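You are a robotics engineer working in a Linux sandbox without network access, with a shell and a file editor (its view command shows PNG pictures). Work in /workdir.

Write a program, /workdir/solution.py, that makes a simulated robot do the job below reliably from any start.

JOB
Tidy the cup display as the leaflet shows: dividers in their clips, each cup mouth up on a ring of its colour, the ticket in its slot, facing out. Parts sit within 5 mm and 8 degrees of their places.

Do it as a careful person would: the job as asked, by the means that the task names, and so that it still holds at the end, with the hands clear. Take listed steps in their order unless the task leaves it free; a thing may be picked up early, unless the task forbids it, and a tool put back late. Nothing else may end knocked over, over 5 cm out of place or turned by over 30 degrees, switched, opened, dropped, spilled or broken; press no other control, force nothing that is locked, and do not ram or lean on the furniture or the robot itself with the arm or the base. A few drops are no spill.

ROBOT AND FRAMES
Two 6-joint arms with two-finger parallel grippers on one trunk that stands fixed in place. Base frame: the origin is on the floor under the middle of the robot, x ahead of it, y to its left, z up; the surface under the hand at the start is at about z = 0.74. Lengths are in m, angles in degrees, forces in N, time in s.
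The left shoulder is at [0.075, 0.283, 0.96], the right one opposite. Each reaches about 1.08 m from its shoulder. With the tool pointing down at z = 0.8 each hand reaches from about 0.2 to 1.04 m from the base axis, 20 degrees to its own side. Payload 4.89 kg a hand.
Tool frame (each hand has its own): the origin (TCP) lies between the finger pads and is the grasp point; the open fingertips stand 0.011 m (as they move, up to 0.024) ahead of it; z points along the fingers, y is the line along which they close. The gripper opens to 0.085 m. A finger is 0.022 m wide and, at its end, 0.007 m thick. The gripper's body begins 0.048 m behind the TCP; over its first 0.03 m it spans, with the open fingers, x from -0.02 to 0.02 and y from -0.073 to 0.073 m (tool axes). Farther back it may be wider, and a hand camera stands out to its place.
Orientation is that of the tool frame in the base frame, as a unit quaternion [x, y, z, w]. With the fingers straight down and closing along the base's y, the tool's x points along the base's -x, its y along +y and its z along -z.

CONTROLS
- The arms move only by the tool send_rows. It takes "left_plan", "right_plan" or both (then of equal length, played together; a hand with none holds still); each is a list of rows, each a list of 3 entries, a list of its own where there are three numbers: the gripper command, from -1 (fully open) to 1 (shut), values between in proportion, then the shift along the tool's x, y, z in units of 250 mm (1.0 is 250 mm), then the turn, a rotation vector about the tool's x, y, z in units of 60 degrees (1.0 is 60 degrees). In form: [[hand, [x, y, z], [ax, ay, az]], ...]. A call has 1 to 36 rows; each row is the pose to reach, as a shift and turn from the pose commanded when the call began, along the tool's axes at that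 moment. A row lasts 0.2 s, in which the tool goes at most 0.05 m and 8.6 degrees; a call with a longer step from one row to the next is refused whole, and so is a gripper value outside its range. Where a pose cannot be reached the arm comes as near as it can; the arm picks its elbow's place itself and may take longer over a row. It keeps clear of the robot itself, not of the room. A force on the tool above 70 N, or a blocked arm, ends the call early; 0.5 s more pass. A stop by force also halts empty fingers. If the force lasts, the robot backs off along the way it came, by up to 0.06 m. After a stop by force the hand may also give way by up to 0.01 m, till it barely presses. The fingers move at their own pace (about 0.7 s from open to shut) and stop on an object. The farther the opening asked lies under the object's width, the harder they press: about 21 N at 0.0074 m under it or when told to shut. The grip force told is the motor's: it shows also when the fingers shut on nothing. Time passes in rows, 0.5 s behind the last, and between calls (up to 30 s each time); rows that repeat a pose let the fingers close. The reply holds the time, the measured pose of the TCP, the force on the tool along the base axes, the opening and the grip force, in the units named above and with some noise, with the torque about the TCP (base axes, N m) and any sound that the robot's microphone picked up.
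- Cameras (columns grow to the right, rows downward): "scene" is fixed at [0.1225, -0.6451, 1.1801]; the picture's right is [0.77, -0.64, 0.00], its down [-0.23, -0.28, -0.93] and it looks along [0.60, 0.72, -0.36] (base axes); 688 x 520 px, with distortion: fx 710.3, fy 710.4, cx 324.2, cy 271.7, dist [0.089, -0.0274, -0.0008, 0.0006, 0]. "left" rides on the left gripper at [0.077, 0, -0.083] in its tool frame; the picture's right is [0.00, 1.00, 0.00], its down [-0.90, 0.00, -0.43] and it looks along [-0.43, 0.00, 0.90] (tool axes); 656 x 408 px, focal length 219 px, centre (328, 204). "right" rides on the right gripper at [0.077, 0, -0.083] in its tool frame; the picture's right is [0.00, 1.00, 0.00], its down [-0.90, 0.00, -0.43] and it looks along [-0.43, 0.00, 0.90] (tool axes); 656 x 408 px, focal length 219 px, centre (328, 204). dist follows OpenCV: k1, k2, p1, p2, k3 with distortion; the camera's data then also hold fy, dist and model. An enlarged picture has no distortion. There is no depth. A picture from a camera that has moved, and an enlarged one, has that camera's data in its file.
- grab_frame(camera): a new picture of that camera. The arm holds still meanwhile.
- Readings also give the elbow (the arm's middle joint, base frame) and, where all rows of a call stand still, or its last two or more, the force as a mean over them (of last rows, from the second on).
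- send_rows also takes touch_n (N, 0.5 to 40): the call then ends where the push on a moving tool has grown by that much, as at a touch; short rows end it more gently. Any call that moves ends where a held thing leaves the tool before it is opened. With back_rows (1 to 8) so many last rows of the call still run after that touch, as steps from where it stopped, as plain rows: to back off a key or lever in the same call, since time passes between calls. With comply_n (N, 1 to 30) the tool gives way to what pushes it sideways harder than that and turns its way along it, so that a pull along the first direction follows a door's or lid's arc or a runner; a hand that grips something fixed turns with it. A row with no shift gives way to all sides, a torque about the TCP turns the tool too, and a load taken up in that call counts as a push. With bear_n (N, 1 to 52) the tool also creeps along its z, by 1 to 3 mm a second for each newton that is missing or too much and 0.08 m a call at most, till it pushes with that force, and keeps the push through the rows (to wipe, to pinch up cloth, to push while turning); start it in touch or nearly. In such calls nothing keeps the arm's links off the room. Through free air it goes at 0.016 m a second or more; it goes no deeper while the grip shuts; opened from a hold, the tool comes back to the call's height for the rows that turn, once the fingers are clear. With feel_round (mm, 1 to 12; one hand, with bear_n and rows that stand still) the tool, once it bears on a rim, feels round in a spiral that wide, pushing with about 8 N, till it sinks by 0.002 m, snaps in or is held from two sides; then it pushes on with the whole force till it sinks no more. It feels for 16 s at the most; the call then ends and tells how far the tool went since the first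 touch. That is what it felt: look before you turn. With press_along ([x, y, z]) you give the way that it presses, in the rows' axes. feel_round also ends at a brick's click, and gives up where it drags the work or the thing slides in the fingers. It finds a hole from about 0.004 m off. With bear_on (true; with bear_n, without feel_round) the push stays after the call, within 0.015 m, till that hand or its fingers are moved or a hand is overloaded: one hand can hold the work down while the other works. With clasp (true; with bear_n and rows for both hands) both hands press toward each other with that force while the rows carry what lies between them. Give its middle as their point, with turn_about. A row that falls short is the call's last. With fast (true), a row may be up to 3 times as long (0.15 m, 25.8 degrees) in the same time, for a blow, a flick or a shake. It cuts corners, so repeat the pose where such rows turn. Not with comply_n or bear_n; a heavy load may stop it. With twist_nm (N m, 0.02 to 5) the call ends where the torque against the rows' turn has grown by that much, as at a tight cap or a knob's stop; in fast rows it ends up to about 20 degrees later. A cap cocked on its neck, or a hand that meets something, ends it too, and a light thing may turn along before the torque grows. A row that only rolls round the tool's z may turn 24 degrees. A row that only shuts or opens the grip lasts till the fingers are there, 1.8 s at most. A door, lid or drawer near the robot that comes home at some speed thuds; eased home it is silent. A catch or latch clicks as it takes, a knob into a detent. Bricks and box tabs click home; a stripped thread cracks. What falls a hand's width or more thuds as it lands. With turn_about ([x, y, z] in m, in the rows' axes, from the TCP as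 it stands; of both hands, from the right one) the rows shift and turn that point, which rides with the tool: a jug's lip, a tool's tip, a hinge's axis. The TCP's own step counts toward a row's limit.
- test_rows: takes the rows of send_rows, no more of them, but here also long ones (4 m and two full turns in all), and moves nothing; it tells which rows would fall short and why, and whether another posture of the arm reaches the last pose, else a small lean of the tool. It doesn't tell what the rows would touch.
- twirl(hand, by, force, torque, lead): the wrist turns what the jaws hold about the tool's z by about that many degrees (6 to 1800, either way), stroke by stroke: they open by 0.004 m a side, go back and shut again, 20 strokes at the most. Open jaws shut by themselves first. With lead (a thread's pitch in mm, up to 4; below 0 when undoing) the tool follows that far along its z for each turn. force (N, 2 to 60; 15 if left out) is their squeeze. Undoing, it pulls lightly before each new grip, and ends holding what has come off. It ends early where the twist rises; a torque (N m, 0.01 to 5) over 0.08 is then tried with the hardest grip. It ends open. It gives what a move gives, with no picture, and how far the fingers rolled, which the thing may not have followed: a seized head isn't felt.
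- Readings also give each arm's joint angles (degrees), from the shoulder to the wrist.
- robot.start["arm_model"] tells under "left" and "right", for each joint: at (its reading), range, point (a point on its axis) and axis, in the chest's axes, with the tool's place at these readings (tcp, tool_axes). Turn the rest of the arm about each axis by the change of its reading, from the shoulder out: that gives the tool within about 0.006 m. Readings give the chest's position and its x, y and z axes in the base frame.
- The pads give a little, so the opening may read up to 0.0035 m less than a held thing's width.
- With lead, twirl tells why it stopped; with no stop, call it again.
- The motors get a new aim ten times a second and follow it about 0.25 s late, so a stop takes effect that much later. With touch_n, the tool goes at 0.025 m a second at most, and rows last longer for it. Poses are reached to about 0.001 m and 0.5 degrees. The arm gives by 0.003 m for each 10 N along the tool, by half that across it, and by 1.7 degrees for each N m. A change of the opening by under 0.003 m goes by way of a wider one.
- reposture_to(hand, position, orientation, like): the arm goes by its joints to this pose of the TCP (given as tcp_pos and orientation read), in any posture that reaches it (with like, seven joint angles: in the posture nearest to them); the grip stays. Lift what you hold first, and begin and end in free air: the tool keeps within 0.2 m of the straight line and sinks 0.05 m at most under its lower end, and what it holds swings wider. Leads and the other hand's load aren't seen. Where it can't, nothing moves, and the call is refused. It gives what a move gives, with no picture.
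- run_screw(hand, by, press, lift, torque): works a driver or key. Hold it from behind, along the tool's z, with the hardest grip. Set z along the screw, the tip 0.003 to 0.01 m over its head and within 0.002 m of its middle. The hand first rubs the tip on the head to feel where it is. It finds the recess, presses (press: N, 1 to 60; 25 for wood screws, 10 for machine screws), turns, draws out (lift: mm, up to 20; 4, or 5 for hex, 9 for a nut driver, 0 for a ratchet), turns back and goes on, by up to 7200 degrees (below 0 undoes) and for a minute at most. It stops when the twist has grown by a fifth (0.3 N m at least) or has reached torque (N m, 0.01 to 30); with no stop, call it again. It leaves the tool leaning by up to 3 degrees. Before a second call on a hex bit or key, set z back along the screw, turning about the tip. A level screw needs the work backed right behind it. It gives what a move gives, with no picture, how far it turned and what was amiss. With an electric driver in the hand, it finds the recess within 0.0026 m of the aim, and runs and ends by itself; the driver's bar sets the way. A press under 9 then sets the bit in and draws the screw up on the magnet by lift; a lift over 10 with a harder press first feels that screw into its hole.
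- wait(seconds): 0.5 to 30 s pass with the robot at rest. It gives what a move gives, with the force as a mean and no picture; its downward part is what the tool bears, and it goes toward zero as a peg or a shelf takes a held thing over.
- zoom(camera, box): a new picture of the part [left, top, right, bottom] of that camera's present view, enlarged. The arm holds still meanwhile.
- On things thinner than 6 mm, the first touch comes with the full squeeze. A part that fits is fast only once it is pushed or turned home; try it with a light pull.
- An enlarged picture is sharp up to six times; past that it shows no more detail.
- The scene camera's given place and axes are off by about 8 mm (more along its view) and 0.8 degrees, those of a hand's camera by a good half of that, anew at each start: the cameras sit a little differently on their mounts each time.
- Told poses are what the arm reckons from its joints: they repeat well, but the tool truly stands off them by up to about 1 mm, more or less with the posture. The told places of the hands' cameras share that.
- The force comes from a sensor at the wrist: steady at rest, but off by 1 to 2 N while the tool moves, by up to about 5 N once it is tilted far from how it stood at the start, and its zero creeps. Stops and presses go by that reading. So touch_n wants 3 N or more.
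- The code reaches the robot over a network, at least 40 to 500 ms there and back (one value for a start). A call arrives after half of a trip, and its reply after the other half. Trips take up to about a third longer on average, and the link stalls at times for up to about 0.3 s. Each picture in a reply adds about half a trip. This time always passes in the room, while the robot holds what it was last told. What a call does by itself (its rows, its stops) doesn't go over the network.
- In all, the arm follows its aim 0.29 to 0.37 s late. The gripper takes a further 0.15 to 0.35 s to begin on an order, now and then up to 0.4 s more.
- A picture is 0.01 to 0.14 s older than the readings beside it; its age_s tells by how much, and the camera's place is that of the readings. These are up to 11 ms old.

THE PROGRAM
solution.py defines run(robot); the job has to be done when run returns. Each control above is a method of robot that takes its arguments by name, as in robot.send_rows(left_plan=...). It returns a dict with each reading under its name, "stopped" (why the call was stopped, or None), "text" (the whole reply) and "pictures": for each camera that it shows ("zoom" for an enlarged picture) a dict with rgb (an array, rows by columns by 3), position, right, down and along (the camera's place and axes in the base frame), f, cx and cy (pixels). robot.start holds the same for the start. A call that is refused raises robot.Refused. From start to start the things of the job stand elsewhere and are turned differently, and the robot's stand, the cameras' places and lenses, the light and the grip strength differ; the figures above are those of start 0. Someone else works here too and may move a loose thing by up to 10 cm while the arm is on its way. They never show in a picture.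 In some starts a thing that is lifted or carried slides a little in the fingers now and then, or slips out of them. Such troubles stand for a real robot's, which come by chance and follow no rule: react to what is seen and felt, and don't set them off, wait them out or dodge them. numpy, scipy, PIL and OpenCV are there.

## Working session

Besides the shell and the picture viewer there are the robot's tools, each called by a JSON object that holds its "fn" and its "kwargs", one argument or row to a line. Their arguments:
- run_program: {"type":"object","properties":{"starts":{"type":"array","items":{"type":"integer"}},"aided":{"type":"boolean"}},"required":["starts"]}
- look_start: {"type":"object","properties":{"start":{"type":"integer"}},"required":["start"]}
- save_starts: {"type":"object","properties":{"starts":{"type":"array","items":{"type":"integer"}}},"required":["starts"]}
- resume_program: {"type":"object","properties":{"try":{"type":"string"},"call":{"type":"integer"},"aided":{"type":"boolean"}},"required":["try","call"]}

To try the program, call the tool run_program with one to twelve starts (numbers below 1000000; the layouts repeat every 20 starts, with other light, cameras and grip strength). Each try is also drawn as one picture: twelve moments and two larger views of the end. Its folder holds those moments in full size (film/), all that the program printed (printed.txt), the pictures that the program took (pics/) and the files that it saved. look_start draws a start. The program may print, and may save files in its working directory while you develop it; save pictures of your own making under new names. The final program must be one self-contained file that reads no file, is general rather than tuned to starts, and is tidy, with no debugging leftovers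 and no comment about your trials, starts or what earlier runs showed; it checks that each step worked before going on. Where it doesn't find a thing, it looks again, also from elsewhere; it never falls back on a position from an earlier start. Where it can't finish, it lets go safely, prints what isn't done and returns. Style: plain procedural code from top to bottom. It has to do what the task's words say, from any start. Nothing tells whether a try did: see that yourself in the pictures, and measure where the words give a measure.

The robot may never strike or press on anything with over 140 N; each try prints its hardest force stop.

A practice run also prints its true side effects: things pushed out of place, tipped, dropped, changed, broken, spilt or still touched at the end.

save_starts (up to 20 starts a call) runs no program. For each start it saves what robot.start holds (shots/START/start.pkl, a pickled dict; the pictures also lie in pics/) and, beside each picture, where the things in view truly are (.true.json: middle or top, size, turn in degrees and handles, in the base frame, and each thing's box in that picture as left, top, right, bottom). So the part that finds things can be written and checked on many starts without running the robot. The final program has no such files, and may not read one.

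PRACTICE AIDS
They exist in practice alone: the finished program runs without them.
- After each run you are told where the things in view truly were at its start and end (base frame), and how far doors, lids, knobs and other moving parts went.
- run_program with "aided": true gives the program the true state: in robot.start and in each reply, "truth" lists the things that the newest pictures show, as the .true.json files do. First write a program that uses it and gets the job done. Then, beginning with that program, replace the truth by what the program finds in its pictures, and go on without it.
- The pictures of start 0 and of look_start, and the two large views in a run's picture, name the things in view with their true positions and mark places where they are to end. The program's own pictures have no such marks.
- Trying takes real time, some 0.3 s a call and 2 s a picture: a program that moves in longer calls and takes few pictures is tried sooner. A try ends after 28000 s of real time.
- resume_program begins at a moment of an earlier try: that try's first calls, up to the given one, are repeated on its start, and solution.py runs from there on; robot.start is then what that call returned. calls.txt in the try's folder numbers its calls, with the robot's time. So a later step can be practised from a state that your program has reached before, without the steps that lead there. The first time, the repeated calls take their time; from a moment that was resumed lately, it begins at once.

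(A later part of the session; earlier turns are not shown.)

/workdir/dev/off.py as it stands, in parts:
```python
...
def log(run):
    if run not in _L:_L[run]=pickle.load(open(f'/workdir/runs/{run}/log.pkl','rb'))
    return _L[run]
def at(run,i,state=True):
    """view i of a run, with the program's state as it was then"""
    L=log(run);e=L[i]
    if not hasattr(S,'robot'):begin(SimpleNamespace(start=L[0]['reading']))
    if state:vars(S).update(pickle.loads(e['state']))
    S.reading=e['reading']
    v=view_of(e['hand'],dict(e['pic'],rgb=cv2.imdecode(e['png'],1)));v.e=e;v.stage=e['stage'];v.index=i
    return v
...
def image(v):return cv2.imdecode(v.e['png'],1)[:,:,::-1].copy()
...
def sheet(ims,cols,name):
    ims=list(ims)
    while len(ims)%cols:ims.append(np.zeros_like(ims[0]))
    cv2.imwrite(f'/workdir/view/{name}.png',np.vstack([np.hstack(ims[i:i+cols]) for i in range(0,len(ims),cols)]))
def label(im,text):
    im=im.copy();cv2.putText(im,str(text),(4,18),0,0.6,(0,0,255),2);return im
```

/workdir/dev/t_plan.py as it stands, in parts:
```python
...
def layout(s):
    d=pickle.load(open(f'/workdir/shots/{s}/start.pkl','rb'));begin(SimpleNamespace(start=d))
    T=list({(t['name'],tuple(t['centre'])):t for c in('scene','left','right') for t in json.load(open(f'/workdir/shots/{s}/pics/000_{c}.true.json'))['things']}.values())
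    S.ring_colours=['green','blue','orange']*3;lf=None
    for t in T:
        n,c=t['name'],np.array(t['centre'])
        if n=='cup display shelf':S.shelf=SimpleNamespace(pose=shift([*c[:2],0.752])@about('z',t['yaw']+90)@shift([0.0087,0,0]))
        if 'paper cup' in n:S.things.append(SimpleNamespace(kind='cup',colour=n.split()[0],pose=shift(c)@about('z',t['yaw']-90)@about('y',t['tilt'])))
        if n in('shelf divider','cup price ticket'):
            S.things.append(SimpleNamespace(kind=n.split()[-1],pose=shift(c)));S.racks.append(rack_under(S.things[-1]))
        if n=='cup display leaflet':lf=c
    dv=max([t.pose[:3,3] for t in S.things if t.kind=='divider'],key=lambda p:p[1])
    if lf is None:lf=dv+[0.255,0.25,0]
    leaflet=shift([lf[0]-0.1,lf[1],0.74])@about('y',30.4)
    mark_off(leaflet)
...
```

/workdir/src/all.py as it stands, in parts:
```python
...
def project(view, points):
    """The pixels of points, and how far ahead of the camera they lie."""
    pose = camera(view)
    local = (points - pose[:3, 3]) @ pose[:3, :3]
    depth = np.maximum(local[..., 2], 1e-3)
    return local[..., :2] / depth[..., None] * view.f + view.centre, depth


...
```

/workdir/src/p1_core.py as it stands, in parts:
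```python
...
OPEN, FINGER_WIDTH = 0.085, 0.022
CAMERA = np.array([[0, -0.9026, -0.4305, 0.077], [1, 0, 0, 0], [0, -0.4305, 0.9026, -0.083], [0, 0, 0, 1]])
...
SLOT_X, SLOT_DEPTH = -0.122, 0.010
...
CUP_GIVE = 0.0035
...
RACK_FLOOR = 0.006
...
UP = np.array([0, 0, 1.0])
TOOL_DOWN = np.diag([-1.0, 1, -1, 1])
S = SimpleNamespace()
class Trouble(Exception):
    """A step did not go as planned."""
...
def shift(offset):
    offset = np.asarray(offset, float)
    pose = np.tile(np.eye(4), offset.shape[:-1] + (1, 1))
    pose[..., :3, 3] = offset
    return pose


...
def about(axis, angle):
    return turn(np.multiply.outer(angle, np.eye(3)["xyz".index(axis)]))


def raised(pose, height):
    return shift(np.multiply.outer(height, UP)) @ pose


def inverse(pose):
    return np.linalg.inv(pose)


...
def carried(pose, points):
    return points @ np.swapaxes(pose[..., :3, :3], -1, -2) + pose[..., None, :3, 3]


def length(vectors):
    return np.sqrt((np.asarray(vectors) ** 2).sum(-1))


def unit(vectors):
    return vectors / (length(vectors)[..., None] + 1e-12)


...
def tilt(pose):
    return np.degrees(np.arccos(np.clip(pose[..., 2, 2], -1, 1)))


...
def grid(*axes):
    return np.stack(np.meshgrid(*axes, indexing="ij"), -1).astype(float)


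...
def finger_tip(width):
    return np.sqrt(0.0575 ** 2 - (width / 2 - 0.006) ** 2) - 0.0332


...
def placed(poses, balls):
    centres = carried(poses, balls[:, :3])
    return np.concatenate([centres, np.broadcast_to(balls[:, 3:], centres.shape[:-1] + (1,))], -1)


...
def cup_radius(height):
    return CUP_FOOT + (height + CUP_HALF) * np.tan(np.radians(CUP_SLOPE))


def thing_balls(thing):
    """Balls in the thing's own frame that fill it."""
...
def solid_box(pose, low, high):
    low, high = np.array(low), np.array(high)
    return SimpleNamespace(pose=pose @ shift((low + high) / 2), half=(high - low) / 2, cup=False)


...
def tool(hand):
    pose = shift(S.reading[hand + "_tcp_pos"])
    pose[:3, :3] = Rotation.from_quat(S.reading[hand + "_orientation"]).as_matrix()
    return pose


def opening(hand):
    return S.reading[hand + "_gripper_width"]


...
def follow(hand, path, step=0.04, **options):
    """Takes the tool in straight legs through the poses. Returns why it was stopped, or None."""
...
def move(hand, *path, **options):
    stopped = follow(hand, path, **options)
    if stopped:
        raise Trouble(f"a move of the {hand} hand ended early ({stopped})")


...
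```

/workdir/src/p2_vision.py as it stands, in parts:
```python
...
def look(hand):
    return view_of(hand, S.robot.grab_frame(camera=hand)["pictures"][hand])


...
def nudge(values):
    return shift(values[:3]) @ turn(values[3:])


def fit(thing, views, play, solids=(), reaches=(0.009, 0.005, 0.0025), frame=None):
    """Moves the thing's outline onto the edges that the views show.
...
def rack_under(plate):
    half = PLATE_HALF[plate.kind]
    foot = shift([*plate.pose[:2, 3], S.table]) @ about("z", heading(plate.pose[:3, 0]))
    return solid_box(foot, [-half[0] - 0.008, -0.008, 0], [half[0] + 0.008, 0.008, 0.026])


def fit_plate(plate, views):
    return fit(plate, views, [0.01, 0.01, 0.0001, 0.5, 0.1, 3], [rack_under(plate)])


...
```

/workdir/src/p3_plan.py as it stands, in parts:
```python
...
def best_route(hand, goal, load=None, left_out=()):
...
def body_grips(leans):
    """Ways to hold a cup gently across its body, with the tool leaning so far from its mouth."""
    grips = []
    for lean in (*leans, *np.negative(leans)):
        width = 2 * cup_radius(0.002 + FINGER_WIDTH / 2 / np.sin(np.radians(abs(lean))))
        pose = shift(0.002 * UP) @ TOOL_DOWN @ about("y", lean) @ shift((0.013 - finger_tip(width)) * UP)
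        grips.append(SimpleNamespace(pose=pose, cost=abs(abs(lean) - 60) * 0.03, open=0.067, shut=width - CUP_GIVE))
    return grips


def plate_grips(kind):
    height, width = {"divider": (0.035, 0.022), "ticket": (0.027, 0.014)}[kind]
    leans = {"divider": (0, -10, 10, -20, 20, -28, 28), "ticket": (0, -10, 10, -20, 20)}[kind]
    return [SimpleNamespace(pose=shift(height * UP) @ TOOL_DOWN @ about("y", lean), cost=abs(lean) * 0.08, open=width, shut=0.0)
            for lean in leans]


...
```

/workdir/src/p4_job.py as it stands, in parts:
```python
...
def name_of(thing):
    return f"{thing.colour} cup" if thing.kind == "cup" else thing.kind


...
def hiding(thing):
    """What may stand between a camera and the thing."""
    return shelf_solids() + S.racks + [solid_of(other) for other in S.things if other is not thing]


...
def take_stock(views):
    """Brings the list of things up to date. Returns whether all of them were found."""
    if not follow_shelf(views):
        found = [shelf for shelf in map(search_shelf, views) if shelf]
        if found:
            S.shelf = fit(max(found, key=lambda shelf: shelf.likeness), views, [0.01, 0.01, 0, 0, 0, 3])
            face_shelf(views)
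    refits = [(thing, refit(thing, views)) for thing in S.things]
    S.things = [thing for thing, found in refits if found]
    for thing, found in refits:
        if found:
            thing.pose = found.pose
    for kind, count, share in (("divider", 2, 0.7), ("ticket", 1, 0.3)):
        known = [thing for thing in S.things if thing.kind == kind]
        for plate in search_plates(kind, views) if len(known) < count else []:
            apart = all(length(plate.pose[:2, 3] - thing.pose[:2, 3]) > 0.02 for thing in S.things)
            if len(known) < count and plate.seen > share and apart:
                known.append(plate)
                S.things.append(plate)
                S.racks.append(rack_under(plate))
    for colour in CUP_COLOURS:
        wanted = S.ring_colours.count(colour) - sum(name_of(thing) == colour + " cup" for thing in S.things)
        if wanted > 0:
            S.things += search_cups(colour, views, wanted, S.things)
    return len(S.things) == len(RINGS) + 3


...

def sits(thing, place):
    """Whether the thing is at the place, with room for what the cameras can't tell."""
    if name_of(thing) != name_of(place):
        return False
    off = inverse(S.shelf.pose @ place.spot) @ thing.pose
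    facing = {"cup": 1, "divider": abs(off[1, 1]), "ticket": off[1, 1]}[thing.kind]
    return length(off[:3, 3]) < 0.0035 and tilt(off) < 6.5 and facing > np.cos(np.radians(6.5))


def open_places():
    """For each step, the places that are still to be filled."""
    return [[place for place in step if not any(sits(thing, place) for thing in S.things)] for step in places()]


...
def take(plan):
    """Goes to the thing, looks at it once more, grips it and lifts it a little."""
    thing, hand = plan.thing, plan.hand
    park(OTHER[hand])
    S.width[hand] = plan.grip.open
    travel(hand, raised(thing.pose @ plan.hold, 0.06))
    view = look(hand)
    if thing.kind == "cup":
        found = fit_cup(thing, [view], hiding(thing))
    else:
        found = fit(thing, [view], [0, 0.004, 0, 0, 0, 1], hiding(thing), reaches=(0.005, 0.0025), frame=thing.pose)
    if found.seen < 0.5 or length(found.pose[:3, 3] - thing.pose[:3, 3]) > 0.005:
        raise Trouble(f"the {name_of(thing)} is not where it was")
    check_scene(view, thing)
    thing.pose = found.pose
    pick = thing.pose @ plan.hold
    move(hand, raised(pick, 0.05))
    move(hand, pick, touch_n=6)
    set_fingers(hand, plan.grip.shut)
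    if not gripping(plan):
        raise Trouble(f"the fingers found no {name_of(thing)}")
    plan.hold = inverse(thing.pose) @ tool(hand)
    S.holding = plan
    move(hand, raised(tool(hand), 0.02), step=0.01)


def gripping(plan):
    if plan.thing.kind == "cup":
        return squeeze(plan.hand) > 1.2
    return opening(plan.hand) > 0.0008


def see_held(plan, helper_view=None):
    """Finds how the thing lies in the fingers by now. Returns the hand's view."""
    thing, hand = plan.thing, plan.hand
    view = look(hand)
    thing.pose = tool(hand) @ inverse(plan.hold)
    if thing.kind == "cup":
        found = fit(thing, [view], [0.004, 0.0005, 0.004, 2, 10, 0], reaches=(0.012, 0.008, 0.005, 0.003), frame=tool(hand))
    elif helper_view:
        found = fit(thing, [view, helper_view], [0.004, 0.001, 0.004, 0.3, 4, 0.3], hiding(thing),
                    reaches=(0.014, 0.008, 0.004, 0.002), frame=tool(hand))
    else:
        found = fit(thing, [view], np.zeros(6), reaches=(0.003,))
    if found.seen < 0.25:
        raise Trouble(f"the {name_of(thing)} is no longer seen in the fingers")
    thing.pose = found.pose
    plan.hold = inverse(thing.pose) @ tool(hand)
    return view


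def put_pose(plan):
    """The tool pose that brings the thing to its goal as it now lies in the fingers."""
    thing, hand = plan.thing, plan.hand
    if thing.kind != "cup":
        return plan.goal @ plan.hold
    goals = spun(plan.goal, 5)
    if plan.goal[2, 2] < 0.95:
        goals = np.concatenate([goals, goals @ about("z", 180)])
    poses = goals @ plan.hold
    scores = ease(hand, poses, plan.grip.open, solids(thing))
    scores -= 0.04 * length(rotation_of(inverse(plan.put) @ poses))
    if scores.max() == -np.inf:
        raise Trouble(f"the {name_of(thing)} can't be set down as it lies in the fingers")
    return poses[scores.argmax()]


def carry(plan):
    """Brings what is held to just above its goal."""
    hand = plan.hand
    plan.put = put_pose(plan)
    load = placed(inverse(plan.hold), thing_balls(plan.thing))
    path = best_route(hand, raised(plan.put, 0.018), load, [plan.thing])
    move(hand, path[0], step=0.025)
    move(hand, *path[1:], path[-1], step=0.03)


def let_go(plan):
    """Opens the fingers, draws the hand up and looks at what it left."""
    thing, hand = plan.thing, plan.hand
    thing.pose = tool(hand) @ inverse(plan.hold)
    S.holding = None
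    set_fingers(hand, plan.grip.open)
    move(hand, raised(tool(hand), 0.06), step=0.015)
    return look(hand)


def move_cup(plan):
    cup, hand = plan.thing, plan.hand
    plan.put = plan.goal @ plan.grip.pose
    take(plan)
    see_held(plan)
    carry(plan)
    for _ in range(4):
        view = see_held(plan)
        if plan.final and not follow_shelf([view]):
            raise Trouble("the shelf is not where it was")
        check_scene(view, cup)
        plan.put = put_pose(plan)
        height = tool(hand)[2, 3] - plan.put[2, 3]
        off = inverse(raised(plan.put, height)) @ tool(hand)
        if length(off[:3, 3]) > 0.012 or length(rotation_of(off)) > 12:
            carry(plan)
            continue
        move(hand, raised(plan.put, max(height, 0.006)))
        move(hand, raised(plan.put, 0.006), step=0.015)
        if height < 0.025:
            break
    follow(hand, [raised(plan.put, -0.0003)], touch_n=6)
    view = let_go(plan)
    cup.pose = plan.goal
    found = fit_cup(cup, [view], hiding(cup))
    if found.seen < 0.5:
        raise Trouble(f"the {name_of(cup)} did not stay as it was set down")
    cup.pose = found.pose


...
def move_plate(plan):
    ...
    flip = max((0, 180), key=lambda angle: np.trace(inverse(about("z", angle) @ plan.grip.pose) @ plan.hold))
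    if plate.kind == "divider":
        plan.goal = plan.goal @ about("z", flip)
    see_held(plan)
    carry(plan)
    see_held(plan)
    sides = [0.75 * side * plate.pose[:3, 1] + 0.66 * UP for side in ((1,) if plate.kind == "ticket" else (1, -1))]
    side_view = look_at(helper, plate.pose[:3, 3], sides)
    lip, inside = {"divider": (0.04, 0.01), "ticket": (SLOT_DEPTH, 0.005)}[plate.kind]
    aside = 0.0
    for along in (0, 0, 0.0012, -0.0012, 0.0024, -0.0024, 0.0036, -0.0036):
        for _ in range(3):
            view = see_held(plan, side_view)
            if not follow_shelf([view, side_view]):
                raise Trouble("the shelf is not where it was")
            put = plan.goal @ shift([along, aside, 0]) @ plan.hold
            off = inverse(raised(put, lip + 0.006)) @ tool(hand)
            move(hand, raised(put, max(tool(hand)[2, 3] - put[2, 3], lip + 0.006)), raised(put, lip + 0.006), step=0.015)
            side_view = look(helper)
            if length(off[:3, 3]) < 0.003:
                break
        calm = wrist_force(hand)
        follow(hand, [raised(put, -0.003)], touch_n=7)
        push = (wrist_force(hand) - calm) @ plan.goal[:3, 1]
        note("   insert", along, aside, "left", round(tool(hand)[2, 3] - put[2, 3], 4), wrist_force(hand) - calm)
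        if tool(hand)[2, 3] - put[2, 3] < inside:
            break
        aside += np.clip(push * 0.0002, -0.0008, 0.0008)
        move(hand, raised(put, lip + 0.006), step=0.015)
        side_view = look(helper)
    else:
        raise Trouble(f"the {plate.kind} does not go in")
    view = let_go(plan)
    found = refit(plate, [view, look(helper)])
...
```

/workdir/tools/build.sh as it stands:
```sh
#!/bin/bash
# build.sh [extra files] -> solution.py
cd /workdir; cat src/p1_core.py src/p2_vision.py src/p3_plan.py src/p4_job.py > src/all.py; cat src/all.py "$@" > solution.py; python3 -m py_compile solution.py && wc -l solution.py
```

```bash
cd /workdir/dev; cat > t_rack.py <<'EOF'
from off import *
ims=[]
def box(im,v,s,sc,col):
    c=carried(s.pose,grid([-1,1],[-1,1],[-1,1]).reshape(-1,3)*s.half);uv=(project(v,c)[0]+.5)*sc
    for i in range(8):
        for b in(1,2,4):
            if i&b:cv2.line(im,tuple(uv[i].astype(int).tolist()),tuple(uv[i^b].astype(int).tolist()),col,1)
    return uv
L=log('010_start0');best=[]
for i in range(40,140):
    S.reading=L[i]['reading'];p=(tool(L[i]['hand'])@CAMERA);d=np.array([.665,-.27,.75])-p[:3,3]
    if unit(d)@p[:3,2]>0.6:best.append((length(d),i))
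print(sorted(best)[:12])
for d,i in sorted(best)[:4]:
    v=at('010_start0',i);sc=4;im=cv2.resize(image(v),None,fx=sc,fy=sc,interpolation=cv2.INTER_CUBIC)
    uv=box(im,v,S.racks[1],sc,(0,255,255));c=uv.mean(0).astype(int);im=np.pad(im,((500,500),(500,500),(0,0)))
    ims.append(label(im[c[1]+150:c[1]+850,c[0]+50:c[0]+950],i))
sheet(ims,2,'rack')
EOF
python3 t_rack.py
```

```text
[(np.float64(0.2491270746289036), 53), (np.float64(0.27438622013351877), 52), (np.float64(0.2766694022628869), 138), (np.float64(0.29501682996313167), 40), (np.float64(0.30446484196317325), 110), (np.float64(0.3059271932629758), 132), (np.float64(0.3060966906608457), 75), (np.float64(0.31152559668545143), 137), (np.float64(0.3203632126073787), 139), (np.float64(0.344609107634421), 55), (np.float64(0.3539754186734537), 133), (np.float64(0.35538656270623337), 111)]
```

View /workdir/view/rack.png

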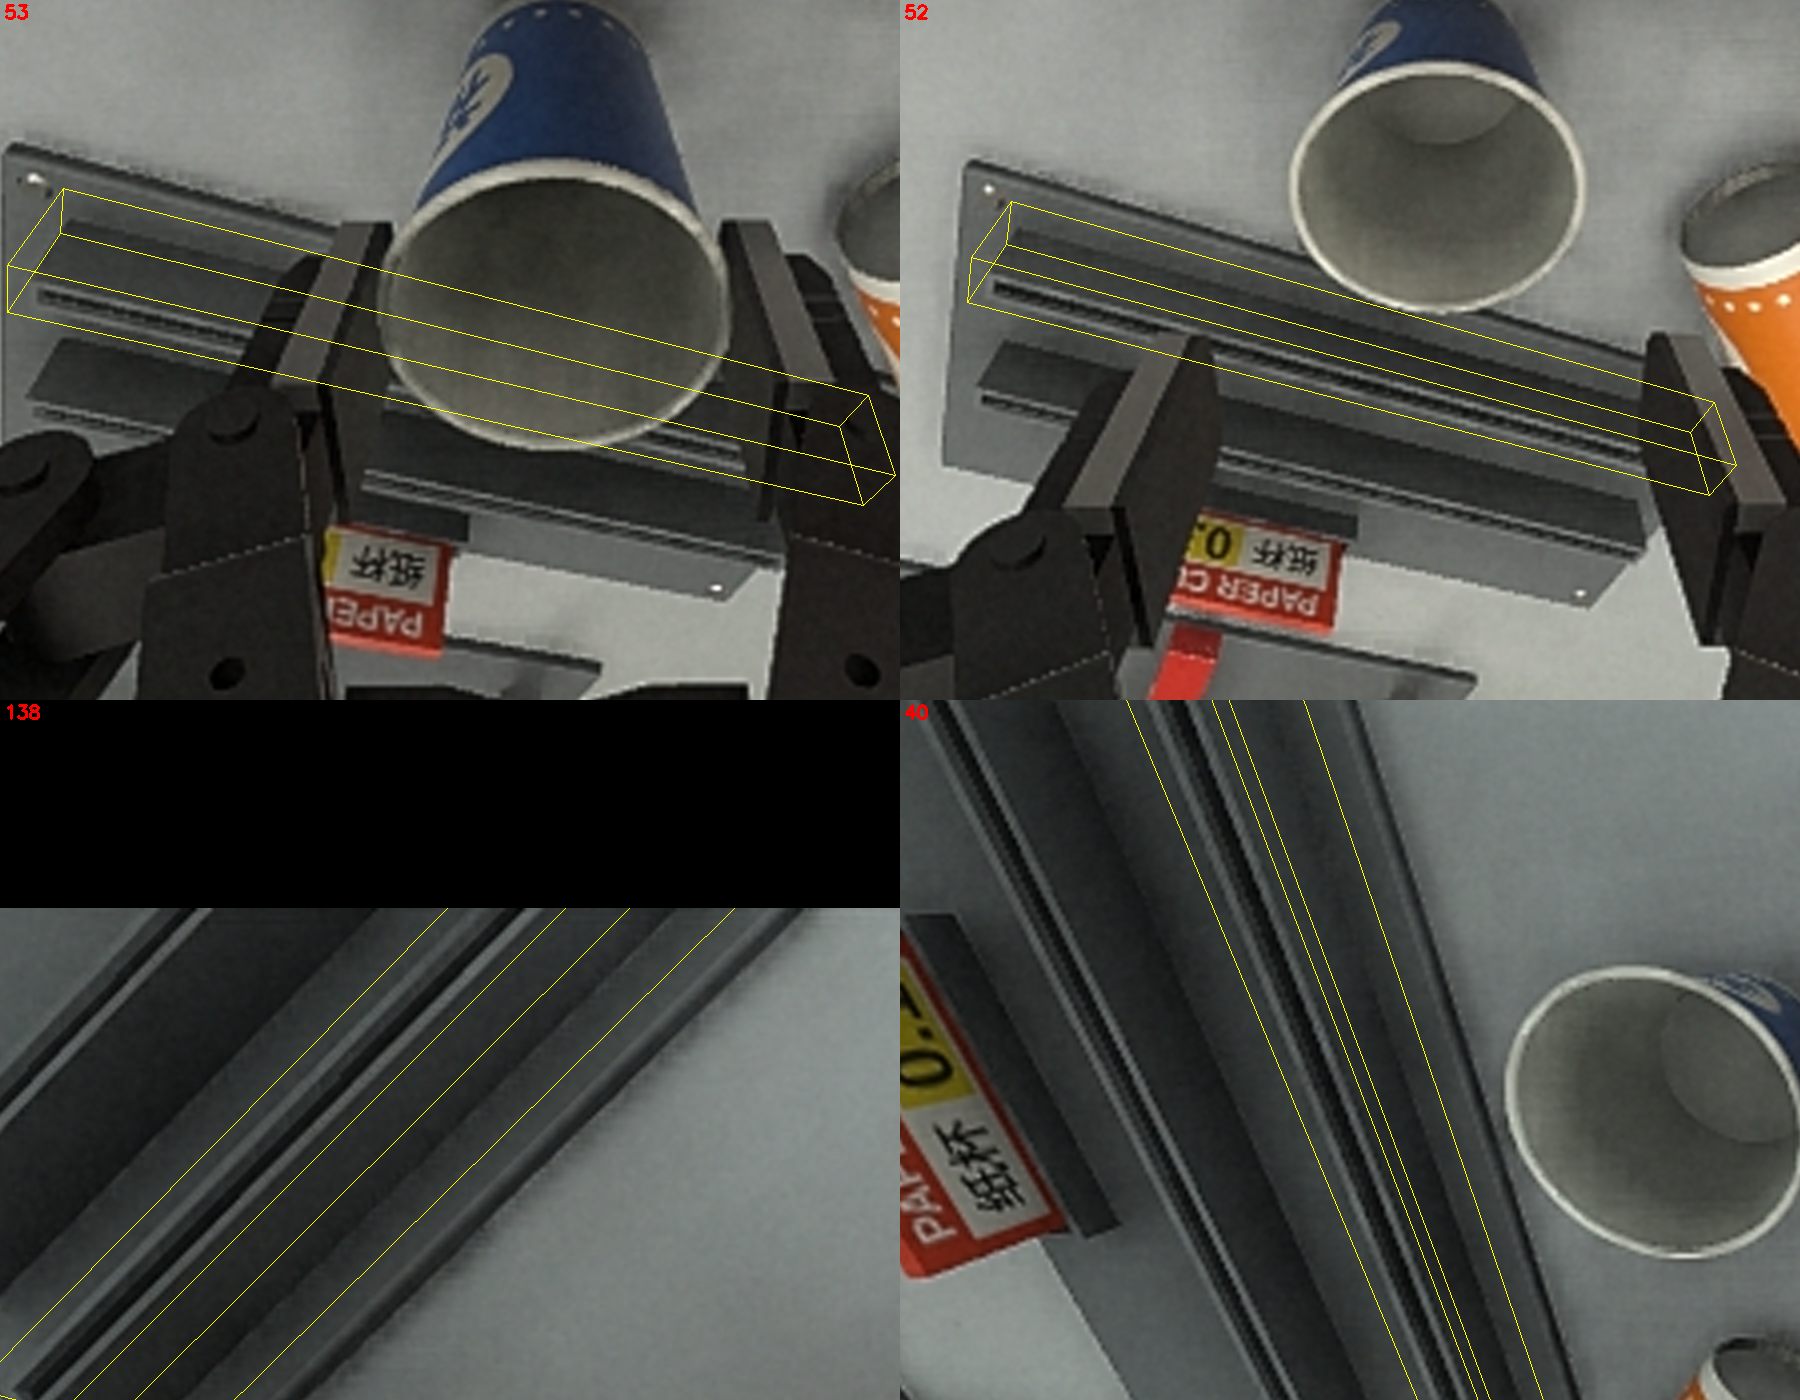

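```bash
cd /workdir; python3 - <<'EOF'
p=open('src/p2_vision.py').read()
p=p.replace('''    return solid_box(foot, [-half[0] - 0.008, -0.008, 0], [half[0] + 0.008, 0.008, 0.026])''','''    return [solid_box(foot, [-half[0] - beyond, -wide, 0], [half[0] + beyond, wide, high])
            for beyond, wide, high in ((0.002, 0.0048, 0.026), (0.02, 0.024, RACK_FLOOR))]''')
p=p.replace("[rack_under(plate)])","rack_under(plate))")
open('src/p2_vision.py','w').write(p)

p=open('src/p3_plan.py').read()
a=p.index('    grips = []\n    for lean in (*leans'); b=p.index('def plate_grips')
p=p[:a]+'''    grips = []
    for (depth, gap, cost), lean in product(((0.013, 0.067, 0), (0.008, 0.059, 2)), (*leans, *np.negative(leans))):
        width = 2 * cup_radius(0.002 + FINGER_WIDTH / 2 / np.sin(np.radians(abs(lean))))
        pose = shift(0.002 * UP) @ TOOL_DOWN @ about("y", lean) @ shift((depth - finger_tip(width)) * UP)
        grips.append(SimpleNamespace(pose=pose, cost=cost + abs(abs(lean) - 60) * 0.03, open=gap, shut=width - CUP_GIVE))
    return grips


'''+p[b:]
open('src/p3_plan.py','w').write(p)

p=open('src/p4_job.py').read()
p=p.replace("S.racks.append(rack_under(plate))","S.racks += rack_under(plate)")
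a=p.index('def sits('); b=p.index('def open_places')
p=p[:a]+'''def sits(thing, place):
    """Whether the thing is at the place, with room for what the cameras can't tell."""
    if name_of(thing) != name_of(place):
        return False
    off = inverse(S.shelf.pose @ place.spot) @ thing.pose
    if thing.kind == "cup":
        return length(off[:3, 3]) < 0.003 and tilt(off) < 5
    facing = abs(off[1, 1]) if thing.kind == "divider" else off[1, 1]
    return (abs(off[:3, 3]) < [0.0035, 0.005, 0.003]).all() and abs(off[2, 0]) < 0.05 and facing > np.cos(np.radians(7.5))


'''+p[b:]
a=p.index('    plan.hold = inverse(thing.pose) @ tool(hand)\n    S.holding = plan'); b=p.index('def put_pose')
p=p[:a]+'''    plan.hold = inverse(thing.pose) @ tool(hand)
    if thing.kind != "cup":
        plan.hold = between_pads(plan.hold)
    S.holding = plan
    bear(plan, [raised(tool(hand), 0.02)], 0.01)


def between_pads(hold):
    """The hold on a plate, with the plate brought flat into the plane between the pads."""
    flip = about("z", 0 if hold[1, 1] > 0 else 180)
    hold = flip @ hold
    lean = np.degrees(np.arctan2(-hold[0, 2], -hold[2, 2]))
    return flip @ shift(hold[:3, 3] * [1, 0, 1]) @ about("y", lean) @ TOOL_DOWN


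def gripping(plan):
    """Whether the fingers stand apart as on the thing. A gently held cup can only be told by sight."""
    return plan.grip.shut > 0 or 0.0008 < opening(plan.hand) < 0.012


def bear(plan, path, step):
    """Moves with the load. Returns False if the move ended at a loss of touch though the load is still there."""
    stopped = follow(plan.hand, path, step)
    if stopped and "left the tool" not in stopped:
        raise Trouble(f"a move with the {name_of(plan.thing)} ended early ({stopped})")
    if stopped:
        see_held(plan)
    return not stopped


def see_held(plan, helper_view=None):
    """Finds how the thing lies in the fingers by now. Returns the hand's view."""
    thing, hand = plan.thing, plan.hand
    view = look(hand)
    squash = np.diag([1, 0.94 if plan.grip.shut else 1, 1, 1])
    thing.pose = tool(hand) @ squash @ inverse(plan.hold)
    views, play = [view, helper_view] if helper_view else [view], [0.004, 0, 0.006, 0, 4, 0]
    found = fit(thing, views, play, hiding(thing), reaches=(0.014, 0.008, 0.004, 0.0025), frame=tool(hand))
    if not gripping(plan) or (plan.grip.shut and found.seen < 0.3):
        raise Trouble(f"the {name_of(thing)} has left the fingers")
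    if found.seen > 0.6 and (helper_view or (thing.kind == "cup" and not plan.grip.shut and found.expected > 35)):
        plan.hold = inverse(found.pose) @ tool(hand)
    thing.pose = tool(hand) @ inverse(plan.hold)
    return view


'''+p[b:]
a=p.index('def carry('); b=p.index('def let_go')
p=p[:a]+'''def carry(plan):
    """Brings what is held to just above its goal."""
    for _ in range(4):
        plan.put = put_pose(plan)
        load = placed(inverse(plan.hold), thing_balls(plan.thing))
        path = best_route(plan.hand, raised(plan.put, 0.018), load, [plan.thing])
        if bear(plan, path[:1], 0.025) and bear(plan, [*path[1:], path[-1]], 0.03):
            return
    raise Trouble(f"the fingers keep losing touch with the {name_of(plan.thing)}")


'''+p[b:]
p=p.replace('''        move(hand, raised(plan.put, max(height, 0.006)))
        move(hand, raised(plan.put, 0.006), step=0.015)
        if height < 0.025:
            break''','''        arrived = bear(plan, [raised(plan.put, max(height, 0.012))] * 2 + [raised(plan.put, 0.012)], 0.015)
        if arrived and height < 0.025:
            break''')
p=p.replace('''    see_held(plan)
    carry(plan)
    see_held(plan)
    sides =''','''    carry(plan)
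    plate.pose = tool(hand) @ inverse(plan.hold)
    sides =''')
p=p.replace('''lip, inside = {"divider": (0.04, 0.01), "ticket": (SLOT_DEPTH, 0.005)}[plate.kind]''','''lip = 0.04 if plate.kind == "divider" else SLOT_DEPTH''')
p=p.replace("- put[2, 3] < inside:","- put[2, 3] < 0.002:")
open('src/p4_job.py','w').write(p)
EOF
sed -i 's/S.racks.append(rack_under(S.things\[-1\]))/S.racks+=rack_under(S.things[-1])/' dev/t_plan.py
tools/build.sh; cd dev; python3 - <<'EOF'
from off import *
for g in plate_grips('divider')[:3]:
  for f in (0,180):
    h=about('z',f)@g.pose; print(abs(between_pads(h@nudge([0,.001,0,1,0,1]))-h).max().round(5),end=' ')
EOF
(python3 t_plan.py 0 1 2 3 4 5 6 7 8 9 > /tmp/a.txt &  python3 t_plan.py 10 11 12 13 14 15 16 17 18 19 > /tmp/b.txt; wait); cat /tmp/a.txt /tmp/b.txt | sed 's/ [gbod][LR]^[0-9]*([0-9,]*)//g'
```

```text
1423 solution.py
0.00015 0.00015 0.00015 0.00015 0.00015 0.00015 0 12 gLu60(35,20) bRu60(44,48) oRu60(13,43) gLu60(24,13) bLu53(30,24) oLLIE74(12,50) oRu53(26,48) tR^0(4,3) 8s
1 12 gRu60(31,25) bRu53(50,31) oRu60(14,46) gLu53(18,26) bLu60(14,20) oLLIE67(19,50) oRu53(27,50) tR^0(4,3) 8s
2 12 gLu53(15,26) bLu53(23,19) oLLIE67(16,36) oLu46(11,12) gRu60(6,33) bLu67(2,47) oRLIE60(11,50) oLu53(44,50) tR^0(4,3) 9s
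3 12 gLu53(33,23) bLu60(12,29) oLu60(12,38) gRu67(5,14) bLu60(40,32) oRLIE60(18,50) oLu53(49,50) tR^0(4,3) 7s
4 12 gLu60(29,18) bLLIE67(22,33) bLu60(28,14) oLu67(8,31) gRu60(3,34) bLLIE100(11,50) bLu60(38,22) oRLIE67(17,29) oRu53(23,50) tR^0(4,3) 9s
5 12 gLu60(28,35) bLu53(44,21) oRu53(18,11) gLu60(50,14) bLu53(5,18) oLu67(5,28) tR^0(4,3) 5s
6 12 gLu53(20,22) bRu60(41,38) oRu53(7,50) gRLIE112(8,38) gLu60(50,18) bLLIE67(22,50) bLu60(48,26) oLLIE74(14,40) oLu46(19,21) tR^0(4,3) 10s
7 12 gLu67(11,14) bLu60(21,39) oLu46(19,36) gLu60(28,19) bLu53(6,21) oRLIE60(12,25) oLu53(23,17) tL^0(4,3) 8s
8 12 gLu53(13,9) bLu67(16,32) oLu60(12,18) gRu60(4,17) bLu67(2,22) oLu67(3,32) tR^0(4,3) 5s
9 12 gLu53(26,21) bLu60(11,16) oLu67(11,32) gRu67(11,23) bLu53(15,50) oRLIE60(13,50) oLu46(38,50) tR^0(4,3) 7s
10 12 gRu60(50,17) bLu60(12,40) oRu53(4,50) gLu53(17,12) bLu53(8,19) oLLIE67(19,50) oLu60(12,50) tR^0(4,3) 8s
11 12 gLu60(15,13) bLu60(18,29) oRu53(6,50) gLu53(22,30) bLu60(50,29) oLLIE74(16,40) oLu46(17,26) tR^0(4,3) 8s
12 12 gRu60(50,28) bLu60(50,14) oRu46(12,50) gLu60(27,14) bLu53(34,34) oLLIE74(23,40) oLu46(20,36) tR^0(4,3) 6s
13 12 gRu60(26,18) bLu60(50,26) oRu53(9,13) gLu60(22,23) bLLIE67(19,50) bLu53(50,23) oLu53(8,30) tR^0(4,3) 6s
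14 12 gRu60(36,28) bLu60(31,22) oRu60(9,18) gLu60(29,19) bLu53(14,19) oLLIE90(12,50) oLu60(39,32) tR^0(4,3) 7s
15 12 gLu46(16,15) bLu60(14,14) oLu60(32,15) gRu67(7,14) bLu60(50,36) oRLIE67(18,28) oRu53(22,31) tR^0(4,3) 7s
16 12 gLu60(11,23) bLu67(12,16) oLu60(2,24) gLu60(28,23) bLu53(19,15) oRLIE60(10,35) oRu53(31,50) tR^0(4,3) 7s
17 12 gRu60(30,36) bLu60(34,28) oLu60(16,27) gLu60(28,25) bLu60(49,50) oRu67(8,16) tR^0(4,3) 6s
18 12 gRu60(50,21) bLu60(42,37) oLLIE74(18,50) oLu60(36,21) gLu53(36,14) bLu53(46,15) oRLIE74(5,50) oLu60(16,50) tR^0(4,3) 9s
19 12 gRu60(8,17) bLu60(46,22) oLu46(13,30) gLu60(30,23) bLu53(24,19) oRLIE67(18,37) oRu53(30,18) tR^0(4,3) 7s
```

```bash
cd /workdir; tools/build.sh dev/wrap.py dev/run_full.py; (for i in $(seq 40); do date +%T; free -m | sed -n 2p; ps -eo pcpu,rss,comm --sort=-rss | head -4 | tail -3; sleep 45; done > /tmp/mon.txt 2>&1 &) 
```

```text
1502 solution.py
```

{"fn": "run_program", "kwargs": {
  "starts": [0,1,2,3,4,8],
  "aided": true
}}

```text
start 0: the program ran to its end; ended at 1124 s after 537 calls; force stops 0; side effects: none; picture: runs/013_start0/film.png
truly, at the start (base frame, m): cup display shelf middle [0.678, 0.023, 0.766], turned -92.0 degrees; shelf divider middle [0.665, -0.25, 0.791], turned 0.0 degrees; shelf divider middle [0.665, -0.295, 0.791], turned 0.0 degrees; cup price ticket middle [0.645, -0.34, 0.767], turned -180.0 degrees; blue paper cup middle [0.478, 0.094, 0.765], turned -40.0 degrees; orange paper cup middle [0.518, 0.33, 0.771], turned 116.0 degrees; green paper cup middle [0.889, 0.31, 0.771], turned 8.0 degrees; blue paper cup middle [0.658, 0.346, 0.765], turned 179.0 degrees; orange paper cup middle [0.666, 0.214, 0.765], turned 26.0 degrees; green paper cup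 middle [0.742, 0.385, 0.765], turned -90.0 degrees; green paper cup middle [0.491, -0.097, 0.765], turned -118.0 degrees; blue paper cup middle [0.649, -0.16, 0.771], turned -16.0 degrees; orange paper cup middle [0.76, -0.179, 0.765], turned 54.0 degrees; name plate middle [0.555, -0.51, 0.764], turned -90.0 degrees; cup display leaflet middle [0.921, 0.022, 0.873], turned -91.0 degrees
truly, at the end (base frame, m): cup display shelf middle [0.678, 0.023, 0.766], turned -92.0 degrees; shelf divider middle [0.691, 0.131, 0.797], turned -2.0 degrees; shelf divider middle [0.683, -0.088, 0.797], turned -2.0 degrees; cup price ticket middle [0.563, 0.027, 0.773], turned -92.0 degrees; blue paper cup middle [0.687, -0.046, 0.783], turned -3.0 degrees; orange paper cup middle [0.756, 0.021, 0.783], turned 88.0 degrees; green paper cup middle [0.759, 0.089, 0.783], turned -4.0 degrees; blue paper cup middle [0.618, -0.043, 0.783], turned 108.0 degrees; orange paper cup middle [0.623, 0.024, 0.783], turned 33.0 degrees; green paper cup middle [0.625, 0.093, 0.783], turned -136.0 degrees; green paper cup middle [0.691, 0.089, 0.783], turned -132.0 degrees; blue paper cup middle [0.752, -0.047, 0.783], turned -13.0 degrees; orange paper cup middle [0.689, 0.023, 0.783], turned 10.0 degrees; name plate middle [0.555, -0.51, 0.764], turned -90.0 degrees; square pole middle [0.555, -0.63, 0.788], turned -90.0 degrees; top rail middle [0.645, -0.54, 0.758], turned -90.0 degrees
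Looking round again: the green cup has left the fingers.
Looking round again: the blue cup has left the fingers.
Looking round again: the green cup is not where it was.
The display is tidy.
sim 1124.1 real 1412 calls 537 views 184

start 1: the program ran to its end; ended at 1497 s after 630 calls; force stops 0; side effects: none; picture: runs/013_start1/film.png
truly, at the start (base frame, m): cup display shelf middle [0.686, -0.078, 0.766], turned -96.0 degrees; shelf divider middle [0.665, -0.35, 0.791], turned 0.0 degrees; shelf divider middle [0.665, -0.395, 0.791], turned 0.0 degrees; cup price ticket middle [0.645, -0.44, 0.767], turned -180.0 degrees; blue paper cup middle [0.466, 0.107, 0.765], turned -60.0 degrees; orange paper cup middle [0.442, 0.201, 0.771], turned 103.0 degrees; green paper cup middle [0.661, 0.125, 0.771], turned 85.0 degrees; blue paper cup middle [0.567, 0.235, 0.765], turned -153.0 degrees; orange paper cup middle [0.746, 0.132, 0.765], turned 14.0 degrees; green paper cup middle [0.772, 0.265, 0.765], turned -136.0 degrees; green paper cup middle [0.504, -0.277, 0.765], turned -88.0 degrees; blue paper cup middle [0.456, -0.053, 0.771], turned -135.0 degrees; orange paper cup middle [0.749, -0.282, 0.765], turned 43.0 degrees; name plate middle [0.555, -0.61, 0.764], turned -90.0 degrees; top rail middle [0.645, -0.64, 0.758], turned -90.0 degrees
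truly, at the end (base frame, m): cup display shelf middle [0.686, -0.078, 0.766], turned -96.0 degrees; shelf divider middle [0.701, -0.025, 0.753], turned -6.0 degrees; shelf divider middle [0.706, 0.03, 0.797], turned -6.0 degrees; cup price ticket middle [0.645, -0.44, 0.767], turned -180.0 degrees; blue paper cup middle [0.466, 0.107, 0.765], turned -60.0 degrees; orange paper cup middle [0.442, 0.201, 0.771], turned 103.0 degrees; green paper cup middle [0.661, 0.125, 0.771], turned 85.0 degrees; blue paper cup middle [0.567, 0.235, 0.765], turned -153.0 degrees; orange paper cup middle [0.746, 0.132, 0.765], turned 14.0 degrees; green paper cup middle [0.772, 0.265, 0.765], turned -136.0 degrees; green paper cup middle [0.504, -0.277, 0.765], turned -88.0 degrees; blue paper cup middle [0.456, -0.053, 0.771], turned -135.0 degrees; orange paper cup middle [0.749, -0.282, 0.765], turned 43.0 degrees; name plate middle [0.555, -0.61, 0.764], turned -90.0 degrees; display hook middle [0.534, 0.661, 0.779], turned -90.0 degrees; display hook middle [0.534, 0.713, 0.779], turned -90.0 degrees
Looking round again: the divider has left the fingers.
Looking round again: no way was found to bring a divider to its place.
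Looking round again: no way was found to bring a divider to its place.
Looking round again: no way was found to bring a divider to its place.
Looking round again: no way was found to bring a divider to its place.
Looking round again: no way was found to bring a divider to its place.
Looking round again: no way was found to bring a divider to its place.
Looking round again: no way was found to bring a divider to its place.
Looking round again: no way was found to bring a divider to its place.
Looking round again: no way was found to bring a divider to its place.
Looking round again: no way was found to bring a divider to its place.
Looking round again: no way was found to bring a divider to its place.
Giving up: no way was found to bring a divider to its place.
Not done: divider, green cup, blue cup, orange cup, green cup, blue cup, orange cup, green cup, blue cup, orange cup, ticket
sim 1496.6 real 1737 calls 630 views 283

start 2: the program ran to its end; ended at 1311 s after 699 calls; force stops 0; side effects: none; picture: runs/013_start2/film.png
truly, at the start (base frame, m): cup display shelf middle [0.647, 0.021, 0.766], turned -96.0 degrees; shelf divider middle [0.665, -0.25, 0.791], turned 0.0 degrees; shelf divider middle [0.665, -0.295, 0.791], turned 0.0 degrees; cup price ticket middle [0.645, -0.34, 0.767], turned -180.0 degrees; blue paper cup middle [0.584, 0.217, 0.765], turned -77.0 degrees; orange paper cup middle [0.491, 0.332, 0.771], turned 93.0 degrees; green paper cup middle [0.415, 0.059, 0.771], turned 75.0 degrees; blue paper cup middle [0.637, 0.315, 0.765], turned -136.0 degrees; orange paper cup middle [0.74, 0.222, 0.765], turned 18.0 degrees; green paper cup middle [0.748, 0.339, 0.765], turned -139.0 degrees; green paper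 cup middle [0.562, -0.196, 0.765], turned -104.0 degrees; blue paper cup middle [0.661, -0.172, 0.771], turned -23.0 degrees; orange paper cup middle [0.774, -0.179, 0.765], turned 87.0 degrees; cup display leaflet middle [0.926, 0.071, 0.873], turned -89.0 degrees; name plate middle [0.555, -0.51, 0.764], turned -90.0 degrees
truly, at the end (base frame, m): cup display shelf middle [0.647, 0.021, 0.766], turned -96.0 degrees; shelf divider middle [0.668, 0.129, 0.797], turned -6.0 degrees; shelf divider middle [0.645, -0.088, 0.797], turned -6.0 degrees; cup price ticket middle [0.645, -0.34, 0.767], turned -180.0 degrees; blue paper cup middle [0.582, -0.041, 0.783], turned -92.0 degrees; orange paper cup middle [0.723, 0.012, 0.783], turned 64.0 degrees; green paper cup middle [0.732, 0.08, 0.783], turned 93.0 degrees; blue paper cup middle [0.648, -0.047, 0.783], turned 136.0 degrees; orange paper cup middle [0.589, 0.028, 0.783], turned 44.0 degrees; green paper cup middle [0.665, 0.087, 0.783], turned 166.0 degrees; green paper cup middle [0.598, 0.095, 0.783], turned -94.0 degrees; blue paper cup middle [0.717, -0.054, 0.783], turned -17.0 degrees; orange paper cup middle [0.657, 0.02, 0.783], turned 31.0 degrees; name plate middle [0.555, -0.51, 0.764], turned -90.0 degrees; square pole middle [0.555, -0.63, 0.788], turned -90.0 degrees; top rail middle [0.645, -0.54, 0.758], turned -90.0 degrees
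Looking round again: the blue cup did not stay as it was set down.
Looking round again: the blue cup did not stay as it was set down.
Looking round again: no way was found to bring a ticket to its place.
Looking round again: no way was found to bring a ticket to its place.
Looking round again: no way was found to bring a ticket to its place.
Looking round again: no way was found to bring a ticket to its place.
Looking round again: no way was found to bring a ticket to its place.
Looking round again: no way was found to bring a ticket to its place.
Looking round again: no way was found to bring a ticket to its place.
Looking round again: no way was found to bring a ticket to its place.
Looking round again: no way was found to bring a ticket to its place.
Looking round again: no way was found to bring a ticket to its place.
Giving up: no way was found to bring a ticket to its place.
Not done: ticket
sim 1311.3 real 1610 calls 699 views 270

start 3: the program ran to its end; ended at 883 s after 421 calls; force stops 0; side effects: rows orange broken; picture: runs/013_start3/film.png
truly, at the start (base frame, m): cup display shelf middle [0.609, -0.034, 0.766], turned -87.0 degrees; shelf divider middle [0.665, -0.3, 0.791], turned 0.0 degrees; shelf divider middle [0.665, -0.345, 0.791], turned 0.0 degrees; cup price ticket middle [0.645, -0.39, 0.767], turned -180.0 degrees; blue paper cup middle [0.512, 0.151, 0.765], turned -87.0 degrees; orange paper cup middle [0.496, 0.389, 0.771], turned 15.0 degrees; green paper cup middle [0.642, 0.16, 0.771], turned -52.0 degrees; blue paper cup middle [0.614, 0.297, 0.765], turned -129.0 degrees; orange paper cup middle [0.735, 0.16, 0.765], turned 2.0 degrees; green paper cup middle [0.829, 0.275, 0.765], turned -100.0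 degrees; green paper cup middle [0.552, -0.231, 0.765], turned -112.0 degrees; blue paper cup middle [0.657, -0.22, 0.771], turned -20.0 degrees; orange paper cup middle [0.753, -0.221, 0.765], turned 93.0 degrees; figure cassette middle [0.74, -0.59, 0.796], turned -90.0 degrees; name plate middle [0.555, -0.56, 0.764], turned -90.0 degrees; top rail middle [0.645, -0.59, 0.758], turned -90.0 degrees
truly, at the end (base frame, m): cup display shelf middle [0.609, -0.034, 0.766], turned -87.0 degrees; shelf divider middle [0.613, 0.076, 0.797], turned 3.0 degrees; shelf divider middle [0.624, -0.142, 0.797], turned 3.0 degrees; cup price ticket middle [0.495, -0.039, 0.773], turned -87.0 degrees; blue paper cup middle [0.622, -0.101, 0.783], turned -118.0 degrees; orange paper cup middle [0.687, -0.032, 0.783], turned -24.0 degrees; green paper cup middle [0.683, 0.038, 0.783], turned -71.0 degrees; blue paper cup middle [0.553, -0.103, 0.783], turned -156.0 degrees; orange paper cup middle [0.62, -0.033, 0.783], turned -53.0 degrees; green paper cup middle [0.614, 0.033, 0.783], turned 152.0 degrees; green paper cup middle [0.547, 0.03, 0.783], turned -70.0 degrees; blue paper cup middle [0.691, -0.096, 0.783], turned -9.0 degrees; orange paper cup middle [0.553, -0.038, 0.783], turned 55.0 degrees; name plate middle [0.555, -0.56, 0.764], turned -90.0 degrees; square pole middle [0.555, -0.68, 0.788], turned -90.0 degrees; display hook middle [0.534, 0.711, 0.779], turned -90.0 degrees
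Looking round again: the green cup did not stay as it was set down.
The display is tidy.
sim 882.9 real 1110 calls 421 views 140

start 4: the program ran to its end; ended at 1306 s after 641 calls; force stops 0; side effects: none; picture: runs/013_start4/film.png
truly, at the start (base frame, m): cup display shelf middle [0.738, -0.018, 0.766], turned -89.0 degrees; shelf divider middle [0.765, -0.3, 0.791], turned 0.0 degrees; shelf divider middle [0.765, -0.345, 0.791], turned 0.0 degrees; cup price ticket middle [0.745, -0.39, 0.767], turned -180.0 degrees; blue paper cup middle [0.662, 0.166, 0.765], turned -70.0 degrees; orange paper cup middle [0.546, 0.13, 0.771], turned -88.0 degrees; green paper cup middle [1.018, 0.293, 0.771], turned 149.0 degrees; blue paper cup middle [0.739, 0.287, 0.765], turned -170.0 degrees; orange paper cup middle [0.812, 0.167, 0.765], turned -18.0 degrees; green paper cup middle [0.877, 0.262, 0.765], turned -80.0 degrees; green paper cup middle [0.665, -0.245, 0.765], turned -85.0 degrees; blue paper cup middle [0.757, -0.235, 0.771], turned 175.0 degrees; orange paper cup middle [0.856, -0.21, 0.765], turned 78.0 degrees; name plate middle [0.655, -0.56, 0.764], turned -90.0 degrees; figure cassette middle [0.84, -0.59, 0.796], turned -90.0 degrees; top rail middle [0.745, -0.59, 0.758], turned -90.0 degrees
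truly, at the end (base frame, m): cup display shelf middle [0.738, -0.018, 0.766], turned -89.0 degrees; shelf divider middle [0.745, 0.091, 0.797], turned 1.0 degrees; shelf divider middle [0.75, -0.127, 0.797], turned 1.0 degrees; cup price ticket middle [0.745, -0.39, 0.767], turned -180.0 degrees; blue paper cup middle [0.662, 0.166, 0.765], turned -70.0 degrees; orange paper cup middle [0.816, -0.016, 0.783], turned -103.0 degrees; green paper cup middle [0.815, 0.049, 0.783], turned 140.0 degrees; blue paper cup middle [0.749, -0.088, 0.783], turned 87.0 degrees; green paper cup middle [0.747, 0.05, 0.783], turned -135.0 degrees; green paper cup middle [0.665, -0.245, 0.765], turned -85.0 degrees; blue paper cup middle [0.817, -0.085, 0.783], turned 178.0 degrees; orange paper cup middle [0.856, -0.21, 0.765], turned 78.0 degrees; name plate middle [0.655, -0.56, 0.764], turned -90.0 degrees; square pole middle [0.655, -0.68, 0.788], turned -90.0 degrees; display hook middle [0.634, 0.711, 0.779], turned -90.0 degrees; top rail middle [0.745, -0.59, 0.758], turned -90.0 degrees
Looking round again: the orange cup has left the fingers.
Looking round again: the orange cup has left the fingers.
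Looking round again: the orange cup has left the fingers.
Looking round again: the orange cup has left the fingers.
Looking round again: the orange cup has left the fingers.
Looking round again: the orange cup has left the fingers.
Looking round again: the orange cup has left the fingers.
Looking round again: the orange cup has left the fingers.
Looking round again: the orange cup has left the fingers.
Looking round again: the orange cup has left the fingers.
Looking round again: the orange cup has left the fingers.
Looking round again: the orange cup has left the fingers.
Giving up: the orange cup has left the fingers.
Not done: orange cup, green cup, blue cup, orange cup, ticket
sim 1305.6 real 1563 calls 641 views 233

start 8: the program ran to its end; ended at 1728 s after 754 calls; force stops 0; side effects: none; picture: runs/013_start8/film.png
truly, at the start (base frame, m): cup display shelf middle [0.647, 0.087, 0.766], turned -88.0 degrees; shelf divider middle [0.665, -0.2, 0.791], turned 0.0 degrees; shelf divider middle [0.665, -0.245, 0.791], turned 0.0 degrees; cup price ticket middle [0.645, -0.29, 0.767], turned -180.0 degrees; blue paper cup middle [0.613, 0.273, 0.765], turned -80.0 degrees; orange paper cup middle [0.381, 0.159, 0.771], turned 12.0 degrees; green paper cup middle [0.387, 0.27, 0.771], turned -178.0 degrees; blue paper cup middle [0.619, 0.392, 0.765], turned -156.0 degrees; orange paper cup middle [0.724, 0.283, 0.765], turned 11.0 degrees; green paper cup middle [0.748, 0.419, 0.765], turned -115.0 degrees; green paper cup middle [0.598, -0.149, 0.765], turned -84.0 degrees; blue paper cup middle [0.866, -0.215, 0.771], turned 20.0 degrees; orange paper cup middle [0.694, -0.117, 0.765], turned 110.0 degrees; name plate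 middle [0.555, -0.46, 0.764], turned -90.0 degrees; figure cassette middle [0.74, -0.49, 0.796], turned -90.0 degrees; top rail middle [0.645, -0.49, 0.758], turned -90.0 degrees
truly, at the end (base frame, m): cup display shelf middle [0.647, 0.087, 0.766], turned -88.0 degrees; shelf divider middle [0.654, 0.197, 0.797], turned 2.0 degrees; shelf divider middle [0.66, -0.022, 0.797], turned 1.0 degrees; cup price ticket middle [0.645, -0.29, 0.767], turned -180.0 degrees; blue paper cup middle [0.594, 0.018, 0.783], turned -93.0 degrees; orange paper cup middle [0.726, 0.089, 0.783], turned -10.0 degrees; green paper cup middle [0.723, 0.157, 0.783], turned 174.0 degrees; blue paper cup middle [0.659, 0.02, 0.783], turned 112.0 degrees; orange paper cup middle [0.59, 0.086, 0.783], turned -70.0 degrees; green paper cup middle [0.655, 0.154, 0.783], turned 161.0 degrees; green paper cup middle [0.588, 0.153, 0.783], turned -63.0 degrees; blue paper cup middle [0.727, 0.02, 0.783], turned 30.0 degrees; orange paper cup middle [0.658, 0.088, 0.783], turned 170.0 degrees; square pole middle [0.555, -0.58, 0.788], turned -90.0 degrees; name plate middle [0.555, -0.46, 0.764], turned -90.0 degrees; top rail middle [0.645, -0.49, 0.758], turned -90.0 degrees
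Looking round again: the blue cup has left the fingers.
Looking round again: the green cup is not where it was.
Looking round again: the green cup is not where it was.
Looking round again: the green cup is not where it was.
Looking round again: the green cup is not where it was.
Looking round again: the green cup is not where it was.
Looking round again: the green cup is not where it was.
Looking round again: the green cup is not where it was.
Looking round again: the green cup is not where it was.
Looking round again: the green cup did not stay as it was set down.
Looking round again: the orange cup has left the fingers.
Looking round again: no way was found to bring a ticket to its place.
Giving up: no way was found to bring a ticket to its place.
Not done: ticket
sim 1727.8 real 2015 calls 754 views 275
```

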